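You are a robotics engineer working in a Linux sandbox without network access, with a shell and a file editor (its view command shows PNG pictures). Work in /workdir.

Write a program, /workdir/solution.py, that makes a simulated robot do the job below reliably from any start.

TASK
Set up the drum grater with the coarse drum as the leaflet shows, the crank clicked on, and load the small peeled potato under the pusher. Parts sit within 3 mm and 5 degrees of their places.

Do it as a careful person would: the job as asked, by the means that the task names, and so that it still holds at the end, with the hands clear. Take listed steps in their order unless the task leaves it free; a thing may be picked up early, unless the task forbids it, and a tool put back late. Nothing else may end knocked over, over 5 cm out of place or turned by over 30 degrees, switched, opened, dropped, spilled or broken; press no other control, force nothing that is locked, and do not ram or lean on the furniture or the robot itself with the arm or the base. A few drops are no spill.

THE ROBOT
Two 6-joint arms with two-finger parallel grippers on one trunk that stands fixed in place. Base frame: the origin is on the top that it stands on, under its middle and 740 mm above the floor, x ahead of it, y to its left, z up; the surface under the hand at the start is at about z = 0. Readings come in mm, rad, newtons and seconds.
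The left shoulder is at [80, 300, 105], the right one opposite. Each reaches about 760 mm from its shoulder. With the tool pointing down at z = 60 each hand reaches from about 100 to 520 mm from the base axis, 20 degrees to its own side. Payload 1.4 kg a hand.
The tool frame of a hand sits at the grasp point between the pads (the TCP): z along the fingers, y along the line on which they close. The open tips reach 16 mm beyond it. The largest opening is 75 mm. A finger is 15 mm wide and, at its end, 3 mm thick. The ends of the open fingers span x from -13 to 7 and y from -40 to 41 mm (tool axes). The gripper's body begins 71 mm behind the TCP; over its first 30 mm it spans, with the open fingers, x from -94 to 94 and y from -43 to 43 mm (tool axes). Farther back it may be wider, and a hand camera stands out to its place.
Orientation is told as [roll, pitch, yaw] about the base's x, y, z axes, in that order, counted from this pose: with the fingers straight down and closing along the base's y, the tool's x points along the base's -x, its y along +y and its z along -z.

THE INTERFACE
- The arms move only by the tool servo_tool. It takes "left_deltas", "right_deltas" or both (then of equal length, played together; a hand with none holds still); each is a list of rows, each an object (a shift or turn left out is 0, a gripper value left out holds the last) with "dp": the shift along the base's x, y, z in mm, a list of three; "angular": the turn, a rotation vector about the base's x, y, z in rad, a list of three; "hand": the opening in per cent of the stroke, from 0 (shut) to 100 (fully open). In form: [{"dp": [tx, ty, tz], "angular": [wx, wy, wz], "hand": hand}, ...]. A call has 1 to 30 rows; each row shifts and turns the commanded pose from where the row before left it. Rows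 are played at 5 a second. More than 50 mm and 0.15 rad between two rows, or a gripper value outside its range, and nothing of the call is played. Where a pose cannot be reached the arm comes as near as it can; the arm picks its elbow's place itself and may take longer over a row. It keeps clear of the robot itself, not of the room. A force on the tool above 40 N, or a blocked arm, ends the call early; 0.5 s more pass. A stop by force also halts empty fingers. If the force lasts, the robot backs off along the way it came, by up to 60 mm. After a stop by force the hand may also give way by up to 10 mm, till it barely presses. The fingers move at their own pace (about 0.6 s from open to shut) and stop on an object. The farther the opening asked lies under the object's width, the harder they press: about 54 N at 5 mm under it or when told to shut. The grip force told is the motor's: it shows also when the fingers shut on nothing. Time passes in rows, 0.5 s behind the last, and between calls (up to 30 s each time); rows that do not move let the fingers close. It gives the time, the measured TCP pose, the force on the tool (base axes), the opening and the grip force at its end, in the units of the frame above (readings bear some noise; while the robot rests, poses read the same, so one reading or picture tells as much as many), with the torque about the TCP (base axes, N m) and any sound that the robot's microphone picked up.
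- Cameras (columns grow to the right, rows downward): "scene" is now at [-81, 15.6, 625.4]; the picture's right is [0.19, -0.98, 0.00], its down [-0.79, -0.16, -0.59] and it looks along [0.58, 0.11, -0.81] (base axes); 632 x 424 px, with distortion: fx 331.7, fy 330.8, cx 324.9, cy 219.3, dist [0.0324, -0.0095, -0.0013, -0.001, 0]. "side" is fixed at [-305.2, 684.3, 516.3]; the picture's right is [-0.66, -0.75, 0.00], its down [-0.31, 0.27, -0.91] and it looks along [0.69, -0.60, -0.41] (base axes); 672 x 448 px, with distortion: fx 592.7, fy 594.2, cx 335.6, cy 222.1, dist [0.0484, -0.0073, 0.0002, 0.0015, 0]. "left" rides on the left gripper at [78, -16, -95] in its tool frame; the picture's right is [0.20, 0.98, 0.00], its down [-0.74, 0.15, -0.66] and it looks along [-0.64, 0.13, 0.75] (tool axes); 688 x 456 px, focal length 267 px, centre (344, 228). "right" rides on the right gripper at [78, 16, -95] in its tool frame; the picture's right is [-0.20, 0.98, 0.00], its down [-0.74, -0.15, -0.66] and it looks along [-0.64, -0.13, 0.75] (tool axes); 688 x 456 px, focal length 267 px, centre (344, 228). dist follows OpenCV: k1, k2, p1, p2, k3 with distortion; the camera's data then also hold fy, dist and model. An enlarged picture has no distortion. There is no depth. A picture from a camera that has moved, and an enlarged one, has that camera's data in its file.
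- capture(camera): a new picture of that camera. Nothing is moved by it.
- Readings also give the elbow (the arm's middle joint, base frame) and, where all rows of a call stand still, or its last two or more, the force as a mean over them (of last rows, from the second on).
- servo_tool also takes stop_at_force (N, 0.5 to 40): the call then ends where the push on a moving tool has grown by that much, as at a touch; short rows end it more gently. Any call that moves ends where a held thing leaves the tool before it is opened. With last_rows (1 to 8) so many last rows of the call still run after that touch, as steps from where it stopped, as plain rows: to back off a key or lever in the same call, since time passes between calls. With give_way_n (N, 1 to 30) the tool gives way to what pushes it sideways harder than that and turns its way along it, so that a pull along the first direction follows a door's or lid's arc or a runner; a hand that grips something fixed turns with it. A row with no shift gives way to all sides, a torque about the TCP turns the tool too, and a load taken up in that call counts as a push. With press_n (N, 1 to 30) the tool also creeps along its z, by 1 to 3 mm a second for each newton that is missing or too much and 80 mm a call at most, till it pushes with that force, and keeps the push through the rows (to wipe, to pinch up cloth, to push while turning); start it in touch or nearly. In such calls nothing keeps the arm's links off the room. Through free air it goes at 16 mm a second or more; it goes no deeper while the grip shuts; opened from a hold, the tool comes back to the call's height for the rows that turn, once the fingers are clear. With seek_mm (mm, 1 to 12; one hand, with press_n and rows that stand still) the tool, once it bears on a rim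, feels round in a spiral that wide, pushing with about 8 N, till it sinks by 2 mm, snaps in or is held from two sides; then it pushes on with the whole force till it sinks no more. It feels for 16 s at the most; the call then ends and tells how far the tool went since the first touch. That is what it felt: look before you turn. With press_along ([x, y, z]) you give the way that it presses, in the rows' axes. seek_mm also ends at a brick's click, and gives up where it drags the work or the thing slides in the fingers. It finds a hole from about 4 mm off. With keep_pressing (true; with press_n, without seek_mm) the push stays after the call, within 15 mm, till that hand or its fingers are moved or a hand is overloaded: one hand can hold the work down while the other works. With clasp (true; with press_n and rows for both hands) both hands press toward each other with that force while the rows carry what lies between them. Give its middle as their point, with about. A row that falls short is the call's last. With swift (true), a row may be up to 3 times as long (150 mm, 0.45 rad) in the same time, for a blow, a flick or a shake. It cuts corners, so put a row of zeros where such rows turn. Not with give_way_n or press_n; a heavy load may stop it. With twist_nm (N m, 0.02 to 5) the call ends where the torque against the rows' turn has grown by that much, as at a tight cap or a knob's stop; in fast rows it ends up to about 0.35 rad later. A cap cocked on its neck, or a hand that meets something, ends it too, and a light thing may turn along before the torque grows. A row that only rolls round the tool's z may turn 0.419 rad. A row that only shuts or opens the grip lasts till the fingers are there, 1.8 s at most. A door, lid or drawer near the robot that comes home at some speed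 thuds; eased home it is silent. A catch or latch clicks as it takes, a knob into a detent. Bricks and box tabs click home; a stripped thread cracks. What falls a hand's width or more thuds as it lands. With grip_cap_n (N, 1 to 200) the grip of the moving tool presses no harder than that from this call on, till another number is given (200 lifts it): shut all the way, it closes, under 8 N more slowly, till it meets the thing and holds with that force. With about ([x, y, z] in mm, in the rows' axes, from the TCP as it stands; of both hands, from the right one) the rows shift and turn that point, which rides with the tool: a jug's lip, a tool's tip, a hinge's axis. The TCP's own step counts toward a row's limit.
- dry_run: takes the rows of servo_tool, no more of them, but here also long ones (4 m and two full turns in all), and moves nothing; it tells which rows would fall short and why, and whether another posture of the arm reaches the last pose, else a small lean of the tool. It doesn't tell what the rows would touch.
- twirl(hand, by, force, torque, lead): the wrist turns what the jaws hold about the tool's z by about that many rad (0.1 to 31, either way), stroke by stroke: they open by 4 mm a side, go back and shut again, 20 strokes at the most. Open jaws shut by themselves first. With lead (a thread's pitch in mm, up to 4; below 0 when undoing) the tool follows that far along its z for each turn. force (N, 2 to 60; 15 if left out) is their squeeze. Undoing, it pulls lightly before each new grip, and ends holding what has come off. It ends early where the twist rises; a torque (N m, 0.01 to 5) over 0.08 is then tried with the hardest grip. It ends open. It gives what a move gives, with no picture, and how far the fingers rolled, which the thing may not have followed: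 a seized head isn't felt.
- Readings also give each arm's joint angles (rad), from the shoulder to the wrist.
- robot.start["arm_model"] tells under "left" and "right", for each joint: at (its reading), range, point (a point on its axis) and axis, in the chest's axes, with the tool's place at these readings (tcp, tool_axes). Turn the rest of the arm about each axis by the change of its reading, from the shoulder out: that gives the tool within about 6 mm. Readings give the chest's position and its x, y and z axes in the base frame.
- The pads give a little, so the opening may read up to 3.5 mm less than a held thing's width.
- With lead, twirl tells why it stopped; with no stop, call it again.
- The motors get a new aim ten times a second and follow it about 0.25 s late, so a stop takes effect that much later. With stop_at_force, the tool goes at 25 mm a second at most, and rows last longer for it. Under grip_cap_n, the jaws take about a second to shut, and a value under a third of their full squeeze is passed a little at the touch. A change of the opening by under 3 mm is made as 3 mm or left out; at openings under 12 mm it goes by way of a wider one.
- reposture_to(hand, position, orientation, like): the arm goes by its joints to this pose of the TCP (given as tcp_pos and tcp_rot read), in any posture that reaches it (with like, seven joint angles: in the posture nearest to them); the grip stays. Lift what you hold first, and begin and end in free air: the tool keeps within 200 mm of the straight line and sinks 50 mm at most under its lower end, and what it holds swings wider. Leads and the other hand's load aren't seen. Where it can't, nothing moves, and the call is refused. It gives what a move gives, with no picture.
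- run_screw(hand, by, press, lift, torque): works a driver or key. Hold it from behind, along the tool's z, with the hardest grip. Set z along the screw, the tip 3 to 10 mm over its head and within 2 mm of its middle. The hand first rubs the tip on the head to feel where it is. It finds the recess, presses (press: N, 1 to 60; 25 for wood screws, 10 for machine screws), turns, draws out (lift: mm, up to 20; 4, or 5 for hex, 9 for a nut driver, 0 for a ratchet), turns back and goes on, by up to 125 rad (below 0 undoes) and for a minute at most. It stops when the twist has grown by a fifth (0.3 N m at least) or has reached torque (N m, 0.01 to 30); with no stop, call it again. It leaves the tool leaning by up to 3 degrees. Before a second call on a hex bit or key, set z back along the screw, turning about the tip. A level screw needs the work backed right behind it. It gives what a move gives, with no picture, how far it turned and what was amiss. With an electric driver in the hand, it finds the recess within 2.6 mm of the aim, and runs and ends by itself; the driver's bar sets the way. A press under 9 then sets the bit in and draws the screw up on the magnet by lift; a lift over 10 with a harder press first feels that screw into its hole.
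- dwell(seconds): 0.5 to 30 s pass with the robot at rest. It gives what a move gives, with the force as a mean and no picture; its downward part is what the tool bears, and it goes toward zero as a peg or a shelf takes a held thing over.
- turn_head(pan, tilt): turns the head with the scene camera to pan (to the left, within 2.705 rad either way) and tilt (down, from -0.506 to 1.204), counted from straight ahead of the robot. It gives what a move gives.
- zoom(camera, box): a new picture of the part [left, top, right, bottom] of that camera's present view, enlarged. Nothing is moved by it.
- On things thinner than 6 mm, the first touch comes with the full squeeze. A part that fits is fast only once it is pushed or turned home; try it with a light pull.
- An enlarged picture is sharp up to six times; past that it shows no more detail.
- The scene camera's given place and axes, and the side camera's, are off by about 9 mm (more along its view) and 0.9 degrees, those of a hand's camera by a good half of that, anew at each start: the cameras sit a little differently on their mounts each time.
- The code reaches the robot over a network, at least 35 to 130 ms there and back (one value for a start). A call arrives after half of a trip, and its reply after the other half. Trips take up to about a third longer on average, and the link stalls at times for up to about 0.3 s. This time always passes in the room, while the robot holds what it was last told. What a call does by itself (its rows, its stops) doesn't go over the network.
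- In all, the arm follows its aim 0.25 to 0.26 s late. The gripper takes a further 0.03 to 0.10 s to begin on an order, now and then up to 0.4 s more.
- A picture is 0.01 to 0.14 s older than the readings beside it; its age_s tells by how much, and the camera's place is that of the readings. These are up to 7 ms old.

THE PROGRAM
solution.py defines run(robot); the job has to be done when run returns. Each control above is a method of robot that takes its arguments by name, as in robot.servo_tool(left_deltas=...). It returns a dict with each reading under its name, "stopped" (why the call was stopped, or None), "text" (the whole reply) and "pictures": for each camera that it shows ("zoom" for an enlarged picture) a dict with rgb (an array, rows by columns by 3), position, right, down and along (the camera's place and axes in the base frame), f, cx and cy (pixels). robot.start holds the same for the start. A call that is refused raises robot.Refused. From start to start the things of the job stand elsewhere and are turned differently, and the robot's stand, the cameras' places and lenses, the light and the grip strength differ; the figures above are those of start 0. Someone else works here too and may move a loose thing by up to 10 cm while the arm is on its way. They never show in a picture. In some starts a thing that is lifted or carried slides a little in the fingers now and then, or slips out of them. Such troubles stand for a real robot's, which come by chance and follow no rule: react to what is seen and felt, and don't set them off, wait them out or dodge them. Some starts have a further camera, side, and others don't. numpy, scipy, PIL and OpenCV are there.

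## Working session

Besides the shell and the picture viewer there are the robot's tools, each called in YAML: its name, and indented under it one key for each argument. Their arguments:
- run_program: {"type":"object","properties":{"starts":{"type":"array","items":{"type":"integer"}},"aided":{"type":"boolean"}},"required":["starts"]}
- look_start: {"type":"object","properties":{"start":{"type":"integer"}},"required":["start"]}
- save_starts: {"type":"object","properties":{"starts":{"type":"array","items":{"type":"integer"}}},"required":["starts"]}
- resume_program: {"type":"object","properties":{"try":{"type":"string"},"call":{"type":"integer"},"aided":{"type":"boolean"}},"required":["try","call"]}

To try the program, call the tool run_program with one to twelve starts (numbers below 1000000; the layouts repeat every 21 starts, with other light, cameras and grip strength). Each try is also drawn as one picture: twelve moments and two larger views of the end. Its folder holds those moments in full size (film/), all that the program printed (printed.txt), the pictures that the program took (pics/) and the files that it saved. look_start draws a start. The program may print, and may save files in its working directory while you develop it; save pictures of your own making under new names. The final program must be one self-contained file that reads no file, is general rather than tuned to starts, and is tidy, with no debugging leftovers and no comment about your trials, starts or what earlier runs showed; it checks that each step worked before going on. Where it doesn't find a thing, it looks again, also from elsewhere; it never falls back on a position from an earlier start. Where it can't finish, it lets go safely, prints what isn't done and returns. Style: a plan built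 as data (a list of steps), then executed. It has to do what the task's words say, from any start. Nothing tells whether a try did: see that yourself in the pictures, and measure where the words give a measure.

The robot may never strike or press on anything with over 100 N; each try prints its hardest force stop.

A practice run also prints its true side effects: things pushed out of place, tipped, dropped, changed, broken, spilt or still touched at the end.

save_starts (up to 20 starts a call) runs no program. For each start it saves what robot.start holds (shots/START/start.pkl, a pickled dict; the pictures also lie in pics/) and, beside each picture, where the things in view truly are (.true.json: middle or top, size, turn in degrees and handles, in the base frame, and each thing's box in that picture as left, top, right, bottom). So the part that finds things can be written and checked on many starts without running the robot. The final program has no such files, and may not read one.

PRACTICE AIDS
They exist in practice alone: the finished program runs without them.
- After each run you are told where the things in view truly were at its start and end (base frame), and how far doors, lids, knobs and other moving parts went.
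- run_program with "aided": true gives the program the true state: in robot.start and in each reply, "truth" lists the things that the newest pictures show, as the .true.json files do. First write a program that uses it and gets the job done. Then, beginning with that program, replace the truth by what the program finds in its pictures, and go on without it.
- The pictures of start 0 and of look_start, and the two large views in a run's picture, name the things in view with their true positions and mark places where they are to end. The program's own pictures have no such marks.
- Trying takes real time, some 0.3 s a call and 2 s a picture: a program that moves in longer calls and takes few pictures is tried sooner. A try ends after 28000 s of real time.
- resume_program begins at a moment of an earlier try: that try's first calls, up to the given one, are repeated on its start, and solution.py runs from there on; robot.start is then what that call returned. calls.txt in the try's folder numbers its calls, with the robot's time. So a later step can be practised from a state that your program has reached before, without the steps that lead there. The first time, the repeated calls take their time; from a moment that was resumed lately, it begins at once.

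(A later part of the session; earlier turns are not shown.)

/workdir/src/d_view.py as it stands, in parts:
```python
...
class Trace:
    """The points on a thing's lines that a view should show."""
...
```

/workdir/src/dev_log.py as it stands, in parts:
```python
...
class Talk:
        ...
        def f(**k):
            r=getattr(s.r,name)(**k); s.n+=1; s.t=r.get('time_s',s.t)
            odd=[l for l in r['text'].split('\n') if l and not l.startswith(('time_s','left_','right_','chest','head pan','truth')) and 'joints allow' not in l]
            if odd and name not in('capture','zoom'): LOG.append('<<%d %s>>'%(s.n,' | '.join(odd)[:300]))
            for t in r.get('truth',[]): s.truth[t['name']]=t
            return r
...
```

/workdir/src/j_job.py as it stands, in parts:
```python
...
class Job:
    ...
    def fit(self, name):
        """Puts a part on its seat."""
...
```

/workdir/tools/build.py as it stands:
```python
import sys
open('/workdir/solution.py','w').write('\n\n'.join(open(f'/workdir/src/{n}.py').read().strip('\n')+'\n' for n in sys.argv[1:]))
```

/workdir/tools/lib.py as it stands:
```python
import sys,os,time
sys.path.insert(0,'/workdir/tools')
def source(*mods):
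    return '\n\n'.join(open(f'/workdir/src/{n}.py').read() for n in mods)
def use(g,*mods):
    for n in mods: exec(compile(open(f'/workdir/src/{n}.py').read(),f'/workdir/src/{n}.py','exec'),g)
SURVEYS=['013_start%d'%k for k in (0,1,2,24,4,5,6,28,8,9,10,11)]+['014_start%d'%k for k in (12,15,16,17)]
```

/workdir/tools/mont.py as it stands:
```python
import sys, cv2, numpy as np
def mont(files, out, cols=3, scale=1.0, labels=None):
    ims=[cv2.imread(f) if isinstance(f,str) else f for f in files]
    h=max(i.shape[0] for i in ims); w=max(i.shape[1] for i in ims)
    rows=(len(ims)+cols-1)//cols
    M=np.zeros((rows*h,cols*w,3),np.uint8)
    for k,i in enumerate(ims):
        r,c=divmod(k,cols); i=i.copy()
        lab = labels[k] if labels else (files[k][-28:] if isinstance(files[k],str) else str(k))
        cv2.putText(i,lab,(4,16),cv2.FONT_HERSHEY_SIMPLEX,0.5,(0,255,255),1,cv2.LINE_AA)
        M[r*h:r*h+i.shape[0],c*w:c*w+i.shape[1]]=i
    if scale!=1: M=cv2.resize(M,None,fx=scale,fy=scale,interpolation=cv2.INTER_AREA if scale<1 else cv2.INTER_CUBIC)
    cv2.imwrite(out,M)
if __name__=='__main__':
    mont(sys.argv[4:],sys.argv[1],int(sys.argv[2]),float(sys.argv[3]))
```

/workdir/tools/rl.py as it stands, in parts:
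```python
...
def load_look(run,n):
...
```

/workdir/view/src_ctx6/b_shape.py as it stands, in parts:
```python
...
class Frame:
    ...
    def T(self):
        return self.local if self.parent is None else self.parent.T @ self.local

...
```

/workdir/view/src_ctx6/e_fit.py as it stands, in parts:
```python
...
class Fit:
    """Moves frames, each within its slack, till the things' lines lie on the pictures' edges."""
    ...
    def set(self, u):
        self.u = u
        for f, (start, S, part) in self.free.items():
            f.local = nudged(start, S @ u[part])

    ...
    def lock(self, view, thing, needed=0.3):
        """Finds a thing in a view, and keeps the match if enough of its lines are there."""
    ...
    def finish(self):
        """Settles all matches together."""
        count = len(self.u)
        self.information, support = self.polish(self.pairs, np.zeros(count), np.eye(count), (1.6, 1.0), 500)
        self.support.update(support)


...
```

View /workdir/view/m.png

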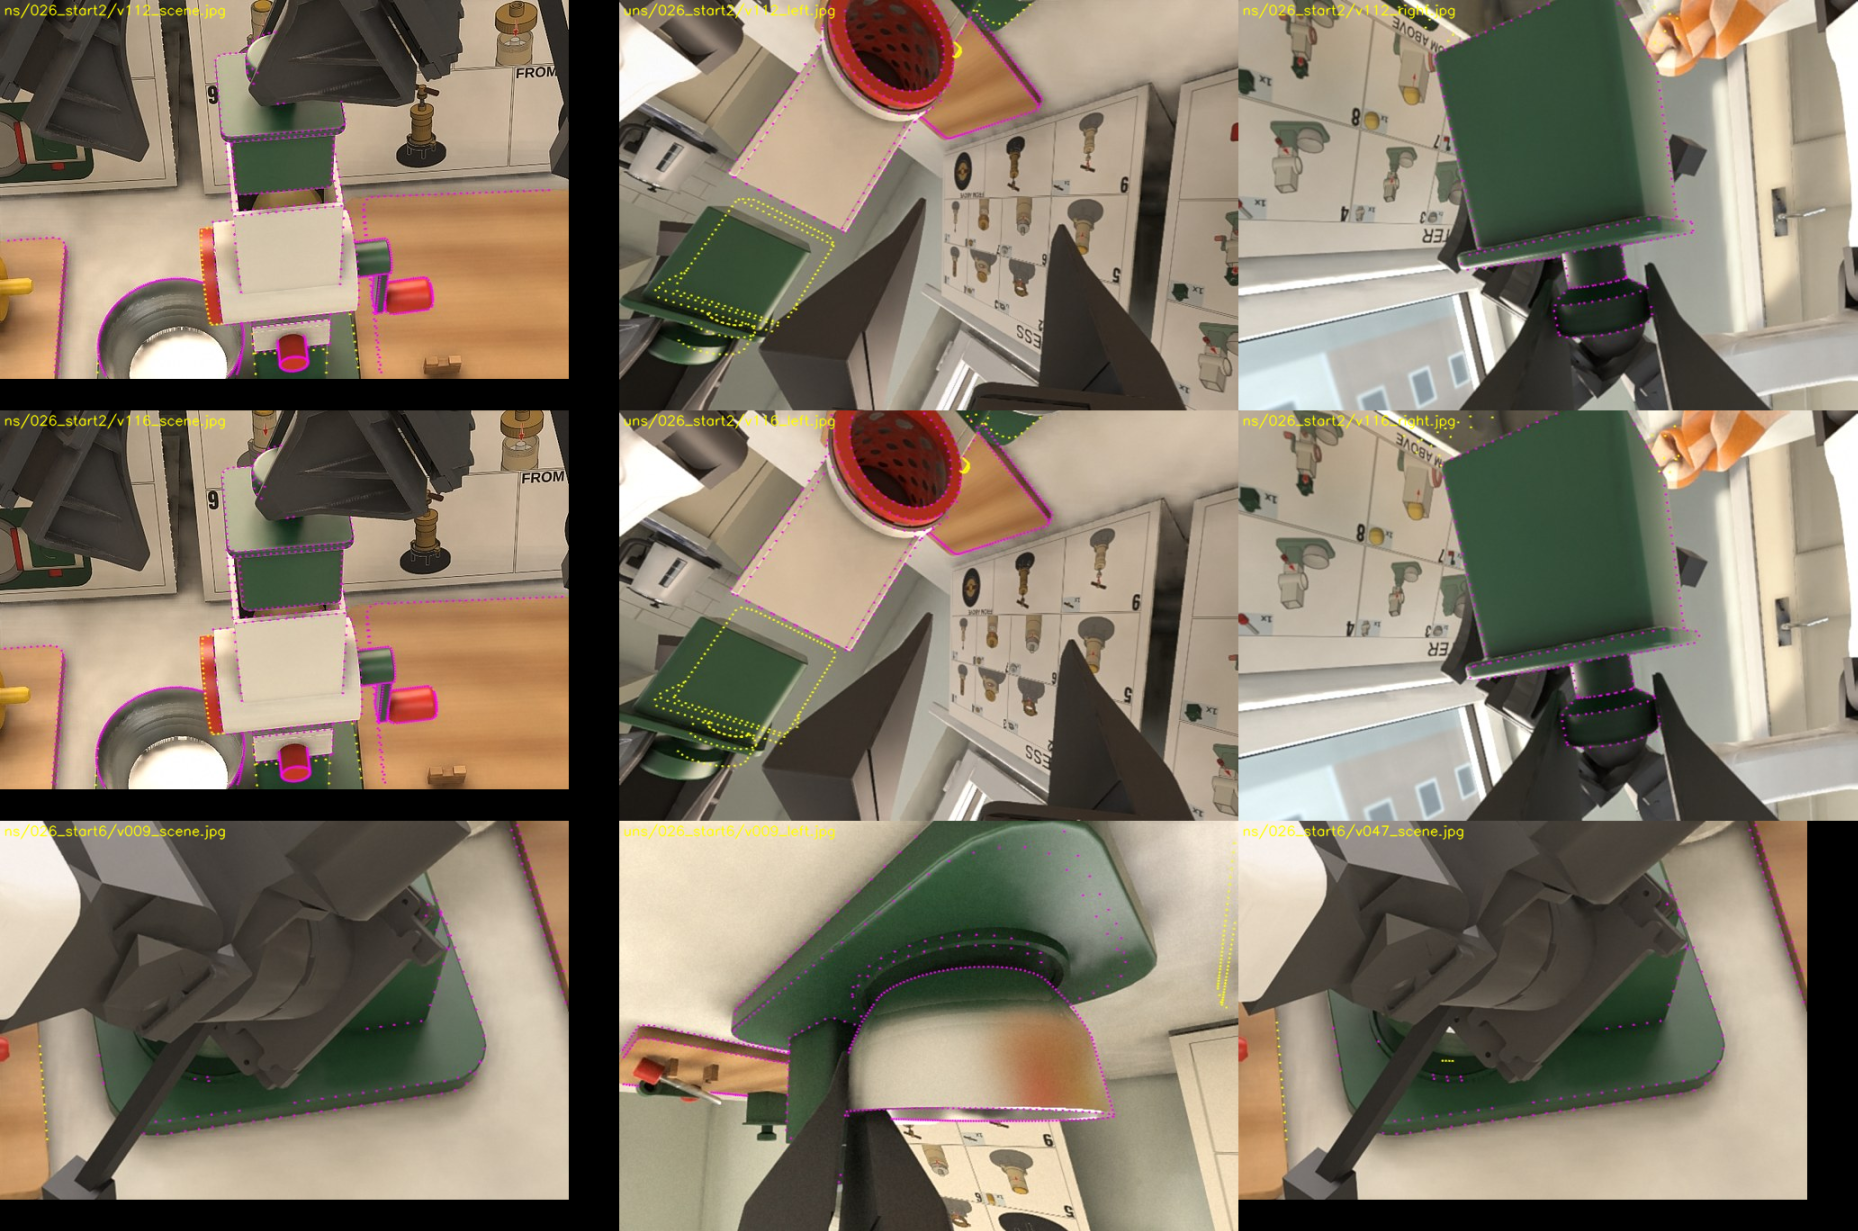

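```bash
cd /workdir; cat tools/rl.py; python tools/mont.py view/m.png 2 0.9 runs/026_start2/v069_scene.jpg runs/026_start2/v109_scene.jpg
```

```text
# replay looks: python tools/rl.py RUN_startN n1,n2 | all   (V=1 draws view/a.png)
from lib import *
import pickle,glob
use(globals(),'a_geom','b_shape','c_parts','d_view','e_fit')
from mont import mont
def load_look(run,n):
    D=pickle.load(open('/workdir/runs/%s/look%03d.pkl'%(run,n),'rb')); F=[]
    for name,local,sl,par,sh in D['frames']:
        shape=None if sh is None else Balls(*sh[1:]) if sh[0]=='balls' else hand_shape(*sh[1:]) if sh[0]=='hand' else SHAPES[sh[1]]
        f=Frame(name,local,shape); f.slack=sl; F.append(f)
    for f,d in zip(F,D['frames']): f.parent=None if d[3] is None else F[d[3]]
    views=[View(F[c],dict(rgb=cv2.imdecode(j,1),f=f,cx=m[0],cy=m[1]),w) for c,f,m,w,j in D['views']]
    g=lambda k:[F[i] for i in D[k]]
    free=[{F[i]:S for i,S in c.items()} for c in D['free']] if isinstance(D['free'][0],dict) else [{f:f.slack for f in g('free')}]
    return free,g('scenery'),views,g('things'),g('around')
def overlay(view,things,scenery,fit):
    im=view.rgb[...,::-1].copy()
    for t in things:
        for p in Trace(view,t,scenery,400).pixels: cv2.circle(im,tuple(np.rint(p*16).astype(int).tolist()),12,(255,0,255) if fit is None or (view,t) in fit.pairs else (0,255,255),-1,cv2.LINE_AA,4)
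    return im
if __name__=='__main__':
    run=sys.argv[1]; ims=[]; lab=[]
    ns=[int(f[-7:-4]) for f in sorted(glob.glob('/workdir/runs/%s/look*.pkl'%run))] if sys.argv[2]=='all' else map(int,sys.argv[2].split(','))
    for n in ns:
        a=free,scenery,views,things,around=load_look(run,n); t0=time.time(); before=[inv(views[-1].camera.T)@t.T for t in things]
        fit=match(*a)[0]
        print(n,*[v.camera.name[0]+':'+','.join('%s%d'%(t.name[:3],100*s) for (w,t),s in fit.support.items() if w is v) for v in views],'| u2 %.0f'%(fit.u@fit.u),
          *['%s %.1f/%.1f'%(t.name[:3],np.linalg.norm(apply(B,t.shape.centre)-apply(inv(views[-1].camera.T)@t.T,t.shape.centre)),gap(B,inv(views[-1].camera.T)@t.T)[1]/DEG) for t,B in zip(things,before)],'%.1fs'%(time.time()-t0))
        if os.environ.get('V'):
            for v in views: ims.append(overlay(v,things+around,scenery,fit)); lab.append('%d %s'%(n,v.camera.name))
    if ims: mont(ims,'/workdir/view/a.png',2 if len(ims)<5 else 3,1 if len(ims)<5 else 0.75,lab)
```

View /workdir/view/m.png

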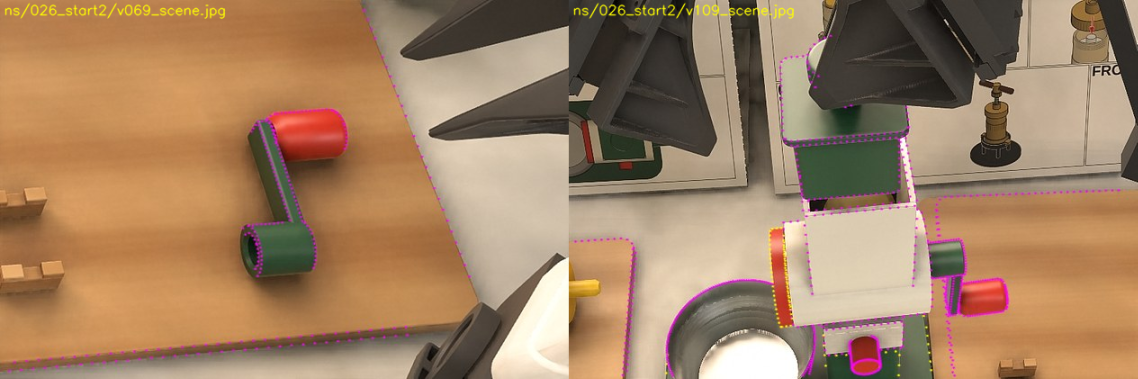

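```bash
cd /workdir; cat > tools/rl2.py <<'E'
from rl import *
run=sys.argv[1]
for n in map(int,sys.argv[2].split(',')):
    a=free,scenery,views,things,around=load_look(run,n)
    F=list(free[0]); before={f:f.T for f in F}
    print(n,'prior',*['%s %s'%(f.name,np.round(np.linalg.svd(free[0][f][:3])[1],1)) for f in F if f in things or 'hand' in f.name or f.name=='scene'])
    for level in (0,1):
      for first in views:
        order=sorted(views,key=lambda v:v is not first); fit=Fit(free[level],scenery)
        for pair in itertools.product(order,sorted([*things,*around],key=lambda t:-t.shape.radius)):
            tr=Trace(*pair,scenery,110)
            if len(tr)>=14 and (len(tr)>0.3*tr.unhidden or tr.share>0.2): fit.lock(*pair,0.33)
        fit.finish()
        print(' ',level,first.camera.name[0],*[v.camera.name[0]+':'+','.join('%s%d'%(t.name[:3],100*s) for (w,t),s in fit.support.items() if w is v) for v in views],'u2 %.0f'%(fit.u@fit.u),
          *['%s %s'%(f.name[:7],np.round(f.T[:3,3]-before[f][:3,3]).astype(int)) for f in F if f in things or 'hand' in f.name or f.name=='scene'])
        fit.set(0*fit.u)
E
export OMP_NUM_THREADS=1; python tools/rl2.py 026_start2 69,109
```

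```text
69 prior crank [4. 4. 4.] scene [0.2 0.1 0.1] right hand [2.5 1.5 1.1]
  0 s s:boa88,cra65 r:cra6 u2 5 crank [ 4 -4 -7] scene [0 0 0] right h [0 0 0]
  0 r s:boa88,cra7 r:cra42 u2 12 crank [ 2 10 -3] scene [0 0 0] right h [ 1 -2  1]
  1 s s:boa88,cra73 r:cra3 u2 2 crank [  4  -5 -10] scene [0 0 0] right h [0 0 0]
  1 r s:boa88,cra5 r:cra41 u2 4 crank [ -3  14 -11] scene [0 0 0] right h [0 0 0]
109 prior pusher [6.9 3.3 3. ] right hand [3.3 2.4 1.6] housing [0.7 0.7 0.6] scene [0.1 0.1 0.1] left hand [2.9 2.4 1.6]
  0 s s:boa34,boa76,hou91,bow84,pus65,cra67,pin78 l:boa65,hou25,dru13,pus44 r:pus57 u2 89 pusher [-2  5  1] right h [-3  5  1] housing [0 0 0] scene [0 0 0] left ha [ 0 -8  3]
  0 l s:boa74,boa76,hou81,bow84,pus4,cra68,pin78 l:boa86,hou73,dru70,pus63 r:pus47 u2 197 pusher [-3 -2  2] right h [-3 -1  2] housing [ 1  0 -1] scene [0 0 0] left ha [ 0 -1  1]
  0 r s:boa33,boa76,hou90,bow84,pus63,cra67,pin78 l:boa65,hou25,dru17,pus20 r:pus58 u2 62 pusher [ 1  5 -3] right h [ 1  5 -3] housing [0 0 0] scene [0 0 0] left ha [-1 -7  4]
  1 s s:boa33,boa76,hou87,bow86,pus65,cra66,pin76 l:boa65,hou73,dru70,pus12 r:pus58 u2 64 pusher [ 1  5 -3] right h [ 1  5 -3] housing [-4  0  7] scene [0 0 0] left ha [-4 -2  6]
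  1 l s:boa74,boa76,hou81,bow84,pus6,cra67,pin78 l:boa86,hou73,dru70,pus63 r:pus50 u2 193 pusher [-3 -3  1] right h [-3 -1  1] housing [ 1  0 -1] scene [0 0 0] left ha [ 0 -1  0]
  1 r s:boa33,boa76,hou87,bow86,pus63,cra66,pin76 l:boa65,hou73,dru69,pus9 r:pus58 u2 64 pusher [ 1  5 -3] right h [ 1  5 -3] housing [-4  0  7] scene [0 0 0] left ha [-4 -2  6]
```

```bash
cd /workdir; ls; wc -l src/*.py; cat tools/b.sh tools/full.sh; ls runs | tail -20
```

```text
__pycache__
pics
runs
shots
solution.py
src
start0
tools
view
   166 src/a_geom.py
   206 src/b_shape.py
   233 src/c_parts.py
   175 src/d_view.py
    66 src/dev_basic.py
    16 src/dev_e1.py
    27 src/dev_e10.py
    24 src/dev_e2.py
    54 src/dev_e3.py
    35 src/dev_e4.py
    37 src/dev_e5.py
    24 src/dev_e6.py
    30 src/dev_e7.py
    27 src/dev_e8.py
    35 src/dev_e9.py
    96 src/dev_log.py
    11 src/dev_r1.py
    24 src/dev_r2.py
     7 src/dev_run.py
    18 src/dev_truth.py
   206 src/e_fit.py
   103 src/f_space.py
   271 src/g_arm.py
   399 src/h_sight.py
   251 src/i_grasp.py
   525 src/j_job.py
    42 src/k_plan.py
    23 src/kin0.py
  3131 total
#!/bin/sh
cd /workdir; python tools/build.py a_geom b_shape c_parts d_view e_fit f_space g_arm h_sight i_grasp j_job "$@"; python -m pyflakes solution.py 2>/dev/null | head; python -m py_compile solution.py
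#!/bin/sh
/workdir/tools/b.sh dev_log k_plan dev_run
018_start1
019_start0
019_start1
020_start0
020_start1
021_start0
022_start0
023_start0
023_start1
023_start2
023_start6
024_start1
024_start2
024_start6
024_start8
025_start1
026_start1
026_start2
026_start6
026_start8
```

```bash
cd /workdir; cat src/j_job.py
```

```text
# ----------------------------------------------------------------------------
# Skills
# ----------------------------------------------------------------------------

# Postures that keep the right arm out of the head's view; the second bares what the first hides.
PARKED = np.array([[-1.65, -0.1, 1.55, 1.3, 0, 0], [-2.35, 0.25, 1.25, 1.4, 0, 0]])
WAITING = np.array([-0.95, -0.3, 1.45, 1.35, 0, 0])    # with a part in the hand, over the table
SQUEEZE = {'potato': 5}
BASE_YAW = -90 * DEG            # the drum's side to the left, the crank's to the right, the pin's to the robot
BASE_REACH = (255, 320)         # how far ahead both hands get at all sides of the grater
SLIDING = slack((3, 1.2, 3), (2.5, 5, 2.5))
# Where a part is offered, try after try, beside the place at which its seat is seen.
PECKS = [(0, 0), (0, 0), (1.4, 0), (-1.4, 0), (0, 1.4), (0, -1.4), (1.8, 1.8), (-1.8, -1.8), (1.8, -1.8), (-1.8, 1.8)]


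class Job:
    def __init__(self, robot):
        self.body = Body(robot)
        self.sight, self.arms = Sight(self.body), self.body.arms
        self.grips, self.exits, self.watchers = {}, {}, []
        self.origin, self.goes, self.is_clicked = None, 0, False

    # Moving about

    def obstacles(self, arm, *apart):
        other = self.arms[OTHER[arm.side]]
        things = [*self.sight.things, *self.sight.plates, *self.sight.cradles.values(), TRUNK, other.hand, other.links]
        return [t for t in things if t is not arm.held and t not in apart]

    def travel(self, arm, q):
        path = Space(arm, self.obstacles(arm)).route(arm.q, q)
        if path is None:
            raise Trouble('the %s arm finds no free way' % arm.side)
        for posture in path:
            self.body.play({arm: arm.along_joints(posture)})

    def park(self, *arms, posture=0):
        for arm in arms:
            q = (WAITING if arm.held else PARKED[posture]) * (-SIDE[arm.side], 1, 1, 1, 1, 1)
            if np.abs(q - arm.q).max() > 0.1:
                self.travel(arm, q)

    def unfold(self):
        """Raises both hands clear of whatever lies under them, and swings them aside."""
        paths = {}
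        for arm in self.arms.values():
            H = arm.hand.T
            across = np.cross(Z, unit((H[:3, 3] - column(arm.side)) * [1, 1, 0]))
            if H[2, 3] < 200:
                paths[arm] = arm.along_line(nudged(H, np.concatenate([(220 - H[2, 3]) * Z, -0.45 * across])), 14)
        if paths:
            self.body.play(paths)
        self.body.play({arm: arm.along_joints(PARKED[0] * (-SIDE[side], 1, 1, 1, 1, 1))
                        for side, arm in self.arms.items()})
        self.sight.calibrate_hands()

    def tidy_up(self):
        """Frees both hands from whatever they were at, and parks them; a part that is well held stays in its hand."""
        self.watchers = []
        for arm in sorted(self.arms.values(), key=lambda a: a.held is None):
            if arm.held:
                self.withdraw(arm)
            if arm in self.grips and not arm.held:
                self.body.relax(arm)
                self.body.fingers([arm], self.grips.pop(arm).opening, 20)
            self.leave(arm)
        for arm in sorted(self.arms.values(), key=lambda a: a.held is not None):
            self.park(arm)
        for arm in self.arms.values():
            if arm.held and (self.goes > 1 or not succeeds(self.check_hold, arm)):
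                self.set_aside(arm)

    def take_stock(self):
        """Looks over the whole table, a second time with the arms elsewhere if a part is missing."""
        self.tidy_up()
        for posture in range(len(PARKED)):
            self.park(*self.arms.values(), posture=posture)
            if not set(self.sight.survey()) & {'base', *SEATS}:
                break
        self.park(*self.arms.values())
        self.is_clicked = self.is_clicked and self.is_on('crank')

    # Looking

    def see(self, things, arm):
        """Looks at things from a hand and from the head, and makes sure that they are where they were."""
        around = [t for t in self.sight.things if t not in things
                  and (t.name in ('board', 'base') or on_seat(t) and t.name != 'potato')]
        arms = [*self.watchers, arm]
        cameras = [self.sight.head, *(a.camera for a in arms)]
        if any(np.linalg.norm(a.hand.slack[:3], 2) > 5 for a in arms):
            self.sight.look(things, cameras, around, wide=True)
        return self.sight.look(things, cameras, around)

    def watch(self, arm, end):
        """Brings the idle hand to where its camera sees from the side how a held part meets its seat."""
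        idle, thing, seat = self.arms[OTHER[arm.side]], arm.held, SEATS[arm.held.name]
        parent, head = self.sight[seat.on], self.sight.head.T[:3, 3]
        mouth = apply(parent.T, apply(seat.local, seat.lead) - seat.touch * seat.way)
        eyes = np.array([frame(mouth, rot(a * DEG * Z) @ rot(b * DEG * Y) @ X, Z) @ turn(c * DEG * Z) @ pose(-back * Z)
                         for a in range(0, 360, 15) for b in range(0, 46, 15) for c in range(0, 360, 30)
                         for back in (210, 280)])
        glances = np.array([turn(np.array(angles) * DEG) for angles in ((-22, 0, 0), (-8, 35, 0), (-8, -35, 0))])
        q, room = inverse(idle.side, (eyes[:, None] @ glances).reshape(-1, 4, 4) @ inv(idle.camera.local))
        q = q[room > 0.25]
        q = q[::len(q) // 500 + 1]
        q = q[Space(idle, self.obstacles(idle) + arm.ghost(arm.solve(end))).clearance(q) > 35]
        marks = np.vstack([apply(t.T, t.shape.skin(12)) for t in (thing, parent)])
        marks = marks[np.argsort(np.linalg.norm(marks - mouth, axis=1))[:70]]
        screens = [t for t in self.sight.scenery() if t not in (thing, parent, idle.hand, idle.links)]

        def worth(posture):
            eye = apply(forward(idle.side, posture), idle.camera.local[:3, 3])
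            own = idle.ghost(posture)
            shown = 1 - hidden_by(screens + own[:1], eye, marks).mean() - hidden_by(own, head, marks).mean()
            aside = np.linalg.norm(np.cross(unit(eye - mouth), unit(head - mouth)))
            return shown * aside ** 2 - 0.0005 * np.linalg.norm(eye - mouth) - 0.03 * np.linalg.norm(posture - idle.q)

        best = max(q, key=worth, default=None)
        LOG.append('watch %.2f of %d' % (worth(best) if len(q) else 0, len(q)))  # DEV
        if len(q) and worth(best) > 0.15 and succeeds(self.travel, idle, best):
            self.watchers = [idle]

    def check_hold(self, arm, *others):
        """Looks how the part lies in the fingers, for it may have slid."""
        loosen(arm.held, SLIDING, at())
        self.see([arm.held, *others], arm)

    # Handling

    def reach(self, arm, thing, grip, within=1.6):
        """Brings the fingers to their places on a thing, by eye."""
        self.body.fingers([arm], grip.opening, 20)
        expected = thing.centre
        self.travel(arm, arm.solve(thing.T @ grip.local @ pose(-grip.back * Z)))
        self.grips[arm], self.exits[arm] = grip, [arm.hand.T]
        fit = self.see([thing], arm)
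        if np.linalg.norm(thing.centre - expected) > 22 or not thing.parent and self.sight.turns_out_otherwise(thing, fit):
            raise Trouble('the %s lies otherwise than it seemed' % thing.name)
        rest = apply(thing.T @ grip.local, hand_skin(arm.side, int(grip.opening))[1])
        if clearance(rest, self.obstacles(arm, thing), 0) < 1.5 + 0.3 * np.linalg.norm(thing.centre - expected).clip(0, 12):
            raise Trouble('the %s hand has no room at the %s' % (arm.side, thing.name))
        spare = 0
        for back in (grip.back - 12, 0, 0):
            T = thing.T @ grip.local @ pose(-back * Z)
            if gap(arm.hand.T, T @ pose(-spare * Z))[0] < within:
                break
            if self.body.settle(arm, T @ pose(-spare * Z)) > 2.2 and not back:
                spare = 1.5
                self.body.line(arm, arm.hand.T @ pose(-6 * Z), 3)
                self.body.settle(arm, T @ pose(-spare * Z))
            self.see([thing], arm)

    def close_on(self, arm, thing, grip, force):
        self.body.fingers([arm], 0, force)
        LOG.append('opening %.1f' % arm.opening)  # DEV
        if not max(grip.width - 5, 2) < arm.opening < grip.width + 5:
            raise Trouble('the fingers did not close on the %s' % thing.name)

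    def pick(self, arm, thing, grip):
        self.reach(arm, thing, grip)
        self.close_on(arm, thing, grip, SQUEEZE.get(thing.name, 200))
        self.origin, self.goes, self.exits[arm] = thing.T, 0, [shifted(arm.hand.T, LIFT * Z)]
        thing.attach(arm.hand)
        thing.slack, arm.held = np.zeros((6, 6)), thing
        self.leave(arm)
        self.check_hold(arm)

    def leave(self, arm):
        """Takes a hand out into free air by the way that it came."""
        for T in self.exits.pop(arm, ()):
            self.body.line(arm, T, 5, partly=True)

    def let_go(self, arm, parent=None):
        thing, arm.held = arm.held, None
        if thing:
            thing.attach(parent)
            thing.slack = np.zeros((6, 6))
            loosen(thing, slack(2, 2.5))
        self.exits[arm] = [arm.hand.T @ pose(-self.grips[arm].back * Z)]
        self.body.relax(arm)
        self.body.fingers([arm], self.grips.pop(arm).opening, 20)
        self.leave(arm)

    def as_held(self, arm):
        return self.grips[arm]._replace(local=inv(arm.held.local))

    def hand_over(self, giver, posture, grip):
        """Holds a part out, and has the other hand take it."""
        thing, taker = giver.held, self.arms[OTHER[giver.side]]
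        self.travel(giver, posture)
        self.check_hold(giver)
        self.watchers = [giver]
        self.reach(taker, thing, grip)
        self.close_on(taker, thing, grip, SQUEEZE.get(thing.name, 200))
        self.watchers, self.exits[taker], taker.held = [], [], thing
        self.let_go(giver, taker.hand)
        self.park(giver)
        self.check_hold(taker)

    def put_down(self, arm, T):
        """Sets the held part down at T; if it cannot be seen in the fingers, the hand feels its way from higher up."""
        thing = arm.held
        self.travel(arm, arm.solve(shifted(T, LIFT * Z) @ inv(thing.local)))
        height = 7 if succeeds(self.check_hold, arm) else 30
        self.exits[arm] = [arm.hand.T]
        self.body.settle(arm, shifted(T, height * Z) @ inv(thing.local))
        lead = apply(thing.local, thing.shape.centre)
        self.body.advance(arm, shifted(T, -6 * Z) @ inv(thing.local), -Z, lead, lambda left: 2, lambda left: 0.5)
        self.let_go(arm)
        self.sight.forget(thing)
        self.park(arm)

    def withdraw(self, arm):
        """Draws the held part back into free air, unless it has left the fingers or sticks on its seat."""
        thing = arm.held
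        self.body.fingers([arm], 0, SQUEEZE.get(thing.name, 200))
        LOG.append('opening %.1f' % arm.opening)  # DEV
        if arm.opening < 2:
            arm.held = None
            return self.sight.forget(thing)
        for T in self.exits.pop(arm, ()):
            way = unit(T[:3, 3] - arm.hand.T[:3, 3])
            if self.body.advance(arm, T, way, at(), lambda left: 8, lambda left: 0.3) > 12:
                self.let_go(arm)
                return self.sight.forget(thing)

    def set_aside(self, arm):
        """Sets the held part down: where it was, else steadily on a free spot, else there as it hangs in the hand."""
        thing, spots = arm.held, self.free_spots(arm.held)
        corners = np.vstack([apply(thing.local, thing.shape.corners), finger_skin(round(arm.opening)) + 3 * Z])
        hanging = [pose(spot + corners[:, 2].max() * Z, rot(yaw * DEG * Z) @ TOOL_DOWN) @ thing.local
                   for spot in spots for yaw in range(0, 360, 30)]
        for poses in (variants(thing.name, self.origin), rest_poses(thing.name, spots).reshape(-1, 4, 4), hanging):
            cost = prospects(arm, thing.name, [self.as_held(arm)], np.array(poses), LIFT * Z, self.obstacles(arm), 0.2)
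            if np.isfinite(cost.min()):
                return self.put_down(arm, poses[cost.argmin()])
        raise Trouble('there is no place to set the %s down' % thing.name)

    def free_spots(self, thing):
        """A few places, far apart, where a thing can be set down."""
        radius, spots = np.linalg.norm(np.sort(thing.shape.half)[1:]) + 8, []
        others = [t for t in self.sight.things + self.sight.plates + [TRUNK] if t is not thing and t.name != 'board']
        grid = [at(x, y) for x in range(110, 440, 25) for y in range(-480, 481, 25)]
        grid = np.array([spot + self.sight.level(spot) * Z for spot in grid])
        room = np.min([t.shape.height_over(apply(inv(t.T), grid + 15 * Z), 200) for t in others], 0)
        for spot in grid[np.argsort(-np.minimum(room, 120) + 0.1 * np.abs(grid[:, 1]))][:(room > radius).sum()]:
            if len(spots) < 5 and all(np.linalg.norm(spot - s) > 130 for s in spots) and self.sight.is_bare(spot, radius):
                spots.append(spot)
        home = thing.centre if thing.parent is None else apply(self.origin, thing.shape.centre)
        return spots + [at(*home[:2], self.sight.level(home))] * (thing.name not in CRADLES or not spots)

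    def itinerary(self, thing, strict):
        obstacles = {arm: self.obstacles(arm, thing) for arm in self.arms.values()}
        return Itinerary(thing, self.sight[SEATS[thing.name].on].T, obstacles, lambda: self.free_spots(thing), strict)

    def take_up(self, thing):
        """Picks a part up by the grip that best leads to its seat, with less room to spare if need be."""
        self.sight.note_cradle(thing)
        for strict in (1.0, 0.6, 0.2):
            cost, arm, grip, start = self.itinerary(thing, strict).first_grip()
            if np.isfinite(cost):
                thing.attach(None, start)
                return self.pick(arm, thing, grip)
        raise Trouble('no hand can bring the %s to its place' % thing.name)

    def fetch(self, name):
        """Gets a part into a hand in such a way that it can go to its seat; gives the arm."""
        for _ in range(8):
            thing, arm = self.sight[name], next((arm for arm in self.arms.values() if arm.held), None)
            if arm is None:
                self.take_up(thing)
                continue
            cost, kind, *where = self.itinerary(thing, 1.0).next_leg(arm, self.as_held(arm))
            if not np.isfinite(cost):
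                self.goes = 2
                raise Trouble('the %s lies askew in the fingers' % name)
            if kind == 'seat':
                self.goes += 1
                return arm
            if kind == 'pass':
                self.hand_over(arm, *where)
            else:
                self.put_down(arm, *where)
                self.take_stock()
        raise Trouble('no grip on the %s leads to its place' % name)

    def free_hands(self, keep=None):
        """Sets down whatever is held, but for the part of this name."""
        for arm in self.arms.values():
            if arm.held and arm.held.name != keep:
                self.set_aside(arm)
                self.take_stock()

    def insert(self, arm, backer=None):
        """Brings the held part before its seat, lines it up by eye and feels it in; gives how far short it ends."""
        thing = arm.held
        seat, parent = SEATS[thing.name], self.sight[SEATS[thing.name].on]
        ends, extra, back = goals(thing.name, parent.T)
        cost = prospects(arm, thing.name, [self.as_held(arm)], ends, back, self.obstacles(arm), 0.3)[:, 0] + extra
        if not np.isfinite(cost.min()):
            raise Trouble('the %s lies askew in the fingers' % thing.name)
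        end = inv(parent.T) @ ends[cost.argmin()]

        def hand_at(distance):
            return parent.T @ shifted(end, (seat.short - distance) * seat.way) @ inv(thing.local)

        def lead():
            return apply(thing.local, seat.lead)

        self.travel(arm, arm.solve(hand_at(seat.clear + STAND_OFF)))
        self.exits[arm] = [arm.hand.T]
        if not backer and seat.play < 2:
            self.watch(arm, hand_at(seat.short))
        self.check_hold(arm, parent)
        across, over = np.eye(3)[seat.way == 0], 0 if seat.short else 5
        entry = seat.touch - seat.short + over
        for peck in PECKS:
            aside, way = parent.T[:3, :3] @ (peck @ across), parent.T[:3, :3] @ seat.way
            for distance in (5, 5, 5) if any(peck) else (10, 5, 5, 5):
                self.body.settle(arm, shifted(hand_at(seat.touch + distance), aside), lead(), way)
                self.see([thing, parent], arm)
                T = shifted(hand_at(seat.touch + distance), aside)
                off = np.linalg.norm(np.cross(apply(T, lead()) - apply(arm.hand.T, lead()), way))
                LOG.append('off %.1f %.1f' % (off, gap(T, arm.hand.T)[1] / DEG))  # DEV
                if distance < 10 and off < 1.0 and gap(T, arm.hand.T)[1] < 1.5 * DEG:
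                    break
            left = self.body.advance(arm, shifted(hand_at(seat.short - over), aside), way, lead(),
                                     lambda d: seat.nudge if d > entry - 5 or d < over - 1 and not backer else seat.push,
                                     lambda d: 1.0 if d > entry - 4 else 0.3, backer) - over
            LOG.append('left %.1f' % left)  # DEV
            if left < max(4, 0.5 * (seat.touch - seat.short)):
                return left
            self.body.relax(arm)
            self.body.line(arm, shifted(arm.hand.T, (left + seat.short - seat.touch - 8) * way), 4)
            self.check_hold(arm, parent)
        raise Trouble('the %s does not go in' % thing.name)

    def approach(self, thing, ways, poses, travel, sides=SIDE):
        """The best arm and way of those given to take hold of a seated part; the part is turned to suit it."""
        costs = {side: prospects(self.arms[side], thing.name, ways(side), poses, travel,
                                 self.obstacles(self.arms[side], thing)) for side in sides}
        side = min(sides, key=lambda s: costs[s].min())
        if not np.isfinite(costs[side].min()):
            raise Trouble('no hand gets at the %s' % thing.name)
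        start, k = np.unravel_index(costs[side].argmin(), costs[side].shape)
        thing.attach(thing.parent, poses[start])
        return self.arms[side], ways(side)[k]

    def bear_on(self, thing, sides=SIDE):
        """Brings the fingertips of a hand just before the place where a part is pushed home; gives the arm."""
        way = thing.parent.T[:3, :3] @ SEATS[thing.name].way
        arm, grip = self.approach(thing, functools.partial(pushes, thing.name), variants(thing.name, thing.T),
                                  max(0, miss(thing)[0]) * way, sides)
        self.reach(arm, thing, grip._replace(local=shifted(grip.local, -6 * way @ thing.T[:3, :3])))
        self.exits[arm].insert(0, arm.hand.T)
        return arm

    def push(self, arm, thing, force, backer=None):
        """Pushes a part along its way with the fingertips till it goes no farther."""
        way, short = thing.parent.T[:3, :3] @ SEATS[thing.name].way, max(0, miss(thing)[0])
        lead = apply(inv(arm.hand.T), apply(thing.T, self.grips[arm].point) - 6 * way)
        spare = 4 + 0.35 * force
        left = self.body.advance(arm, shifted(arm.hand.T, (6 + short + spare) * way), way, lead,
                                 lambda d: force, lambda d: 0.7, backer)
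        thing.local = shifted(thing.local, np.clip(short + spare - left, 0, short) * SEATS[thing.name].way)
        reseat(thing, 0.7, 2.5)

    def brace_drum(self):
        """Bears on the drum's rim, so that the drum stays in while the crank is pushed on; gives the arm."""
        backer = self.bear_on(self.sight['drum'], ['left'])
        self.push(backer, self.sight['drum'], 2)
        return backer

    # The steps

    def base_way(self, base):
        """Poses through which the base can slide and turn to stand well for the work."""
        others = [t for t in self.sight.things + self.sight.plates + [TRUNK] if base not in t.lineage()]
        here, yaw = base.T[:3, 3], yaw_of(base.T)
        rim = base.shape.solids[0].corners[:24] * (1, 1, 0)
        rim = np.concatenate([np.linspace(rim, np.roll(rim, 1, 0), 7).reshape(-1, 3)[::2] + h * Z for h in (5, 30)])

        def room(poses):
            points = apply(np.array(poses), rim).reshape(-1, 3)
            return np.min([t.shape.height_over(apply(inv(t.T), points)) for t in others], 0).reshape(len(poses), -1).min(1)

        def leg(a, b, yaw_a, yaw_b):
            count = int(max(np.linalg.norm(b - a) / 9, abs(yaw_b - yaw_a) / (9 * DEG))) + 1
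            return [pose(a + t * (b - a), rot((yaw_a + t * (yaw_b - yaw_a)) * Z)) for t in np.arange(1, count + 1) / count]

        grid = here + np.array([at(x, y) for x in range(-120, 121, 8) for y in range(-104, 105, 8)])
        free = room([pose(spot, rot(BASE_YAW * Z)) for spot in grid])
        cost = (np.abs(grid[:, 0] - np.clip(grid[:, 0], *BASE_REACH)) + 3 * np.maximum(0, 22 - free)
                + 0.15 * np.linalg.norm(grid - here, axis=1) + np.where(free > 6, 0, 1e3))
        there, swing = grid[cost.argmin()], wrap(BASE_YAW - yaw)
        if abs(swing) < 12 * DEG and np.linalg.norm(there - here) < 28:
            return []
        best, least = None, room([base.T])[0] - 1
        for pivot in grid[np.argsort(np.linalg.norm(grid - here, axis=1) + np.linalg.norm(grid - there, axis=1))][:400:3]:
            for end in (yaw + swing, yaw + swing - math.copysign(2 * math.pi, swing))[:1 + (abs(swing) > 2.4)]:
                turning = leg(pivot, pivot, yaw, end)
                way = leg(here, pivot, yaw, yaw) + turning + leg(pivot, there, end, end)
                worth = min(room(turning).min(), 16) - 0.12 * len(way)
                if (best is None or worth > best[0]) and room(way).min() > min(least, 5):
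                    best = worth, way
        if best is None:
            raise Trouble('there is no room to turn the base')
        return best[1]

    def set_base(self, name):
        """Slides the base round by its post, most of its weight taken off."""
        base = self.sight[name]
        for _ in range(5):
            way, choices = self.base_way(base), []
            if not way:
                return
            for side, arm in self.arms.items():
                ways = [g for g in grips('base', side) if g.local[2, 2] < -0.75]
                cost = prospects(arm, 'base', ways, np.array([base.T] + way), at(), self.obstacles(arm, base))
                for grip, along in zip(ways, cost.T):
                    count = int(np.cumprod(np.isfinite(along)).sum())
                    choices.append((count - 0.5 * along[:count].max(initial=0), count, side, grip))
            _, count, side, grip = max(choices, key=lambda choice: choice[0])
            if count < 2:
                raise Trouble('no hand can take the base by its post')
            arm = self.arms[side]
            self.reach(arm, base, grip, 2.5)
            self.close_on(arm, base, grip, 200)
            held = inv(base.T) @ arm.hand.T
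            lift = wrench_at(arm.hand.T, apply(base.T, at(35)), 7 * Z)
            try:
                self.body.drag(arm, [T @ held for T in way[:count - 1] + way[count - 2:count - 1]],
                               lift * (1, 1, 1, 0, 0, 0), [0, 1, 5], np.array([12, 12, 1200]))
            finally:
                T = arm.hand.T @ inv(held)
                base.local = pose(T[:3, 3] * (1, 1, 0), rot(yaw_of(T) * Z))
                loosen(base, level_slack(4, 4))
            self.let_go(arm)
            self.see([base], arm)
            self.park(arm)
        raise Trouble('the base does not come round')

    def fit(self, name):
        """Puts a part on its seat."""
        arm = self.fetch(name)
        thing, seat = arm.held, SEATS[name]
        self.insert(arm)
        self.let_go(arm, self.sight[seat.on])
        if seat.way[2]:
            thing.local = shifted(thing.local, miss(thing)[0] * seat.way)
        if name != 'potato':
            reseat(thing, 0.5, 2.5)
            self.see([thing, thing.parent], arm)

    def push_home(self, name):
        thing = self.sight[name]
        arm = self.bear_on(thing)
        self.push(arm, thing, SEATS[name].push)
        self.body.relax(arm)
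        self.leave(arm)
        self.see([thing, thing.parent], arm)

    def slide_on_crank(self, name):
        """Pushes the crank on by its knob, against the other hand."""
        arm = self.fetch(name)
        crank, backer, clicks = arm.held, self.brace_drum(), self.body.clicks
        self.insert(arm, backer)
        self.is_clicked = self.body.clicks > clicks
        self.body.relax(arm, backer)
        self.let_go(arm, self.sight['housing'])
        self.sight.forget(crank)

    def click_crank(self, name):
        """Pushes the crank's hub with the fingertips, against the other hand, till it clicks or will go no farther."""
        backer, crank, clicks = self.brace_drum(), self.sight[name], self.body.clicks
        arm = self.bear_on(crank, ['right'])
        self.push(arm, crank, SEATS[name].push + 4, backer)
        self.body.relax(arm, backer)
        self.leave(arm)
        self.see([crank, crank.parent], arm)
        self.is_clicked = self.body.clicks > clicks or miss(crank)[0] < 1.2

    def hang_crank(self, name):
        """Takes the knob lightly and brings it right under the shaft."""
        crank = self.sight[name]

        def home():
            return crank.parent.T @ shifted(SEATS[name].local, -miss(crank)[0] * SEATS[name].way)

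        def ways(side):
            return [grip for grip in grips(name, side) if abs(grip.local[1, 1]) > 0.45]

        arm, grip = self.approach(crank, ways, crank.T[None], apply(home(), KNOB) - apply(crank.T, KNOB))
        self.reach(arm, crank, grip)
        self.close_on(arm, crank, grip, 6)
        for _ in range(3):
            self.see([crank, crank.parent], arm)
            LOG.append('knob off %.1f' % miss(crank)[1])  # DEV
            if miss(crank)[1] < 1.2:
                break
            self.body.settle(arm, shifted(arm.hand.T, apply(home(), KNOB) - apply(crank.T, KNOB)))
            crank.attach(crank.parent, home())
            loosen(crank, slack(0, (3, 0, 0)))
        self.let_go(arm)
        self.see([crank, crank.parent], arm)

    # What has been reached

    def base_stands(self, name):
        base = self.sight.get(name)
        return bool(base) and (any(thing.parent is base for thing in self.sight.things) or not self.base_way(base))

    def is_on(self, name):
        thing = self.sight.get(name)
        return bool(thing) and on_seat(thing)

    def is_home(self, name):
        return self.is_on(name) and miss(self.sight[name])[0] < (4 if name == 'pusher' else 2)

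    def is_in_line(self, name):
        return self.is_on(name) and miss(self.sight[name])[1] < (2.8 if name == 'crank' else 2.3)

    def has_clicked(self, name):
        return self.is_clicked
```

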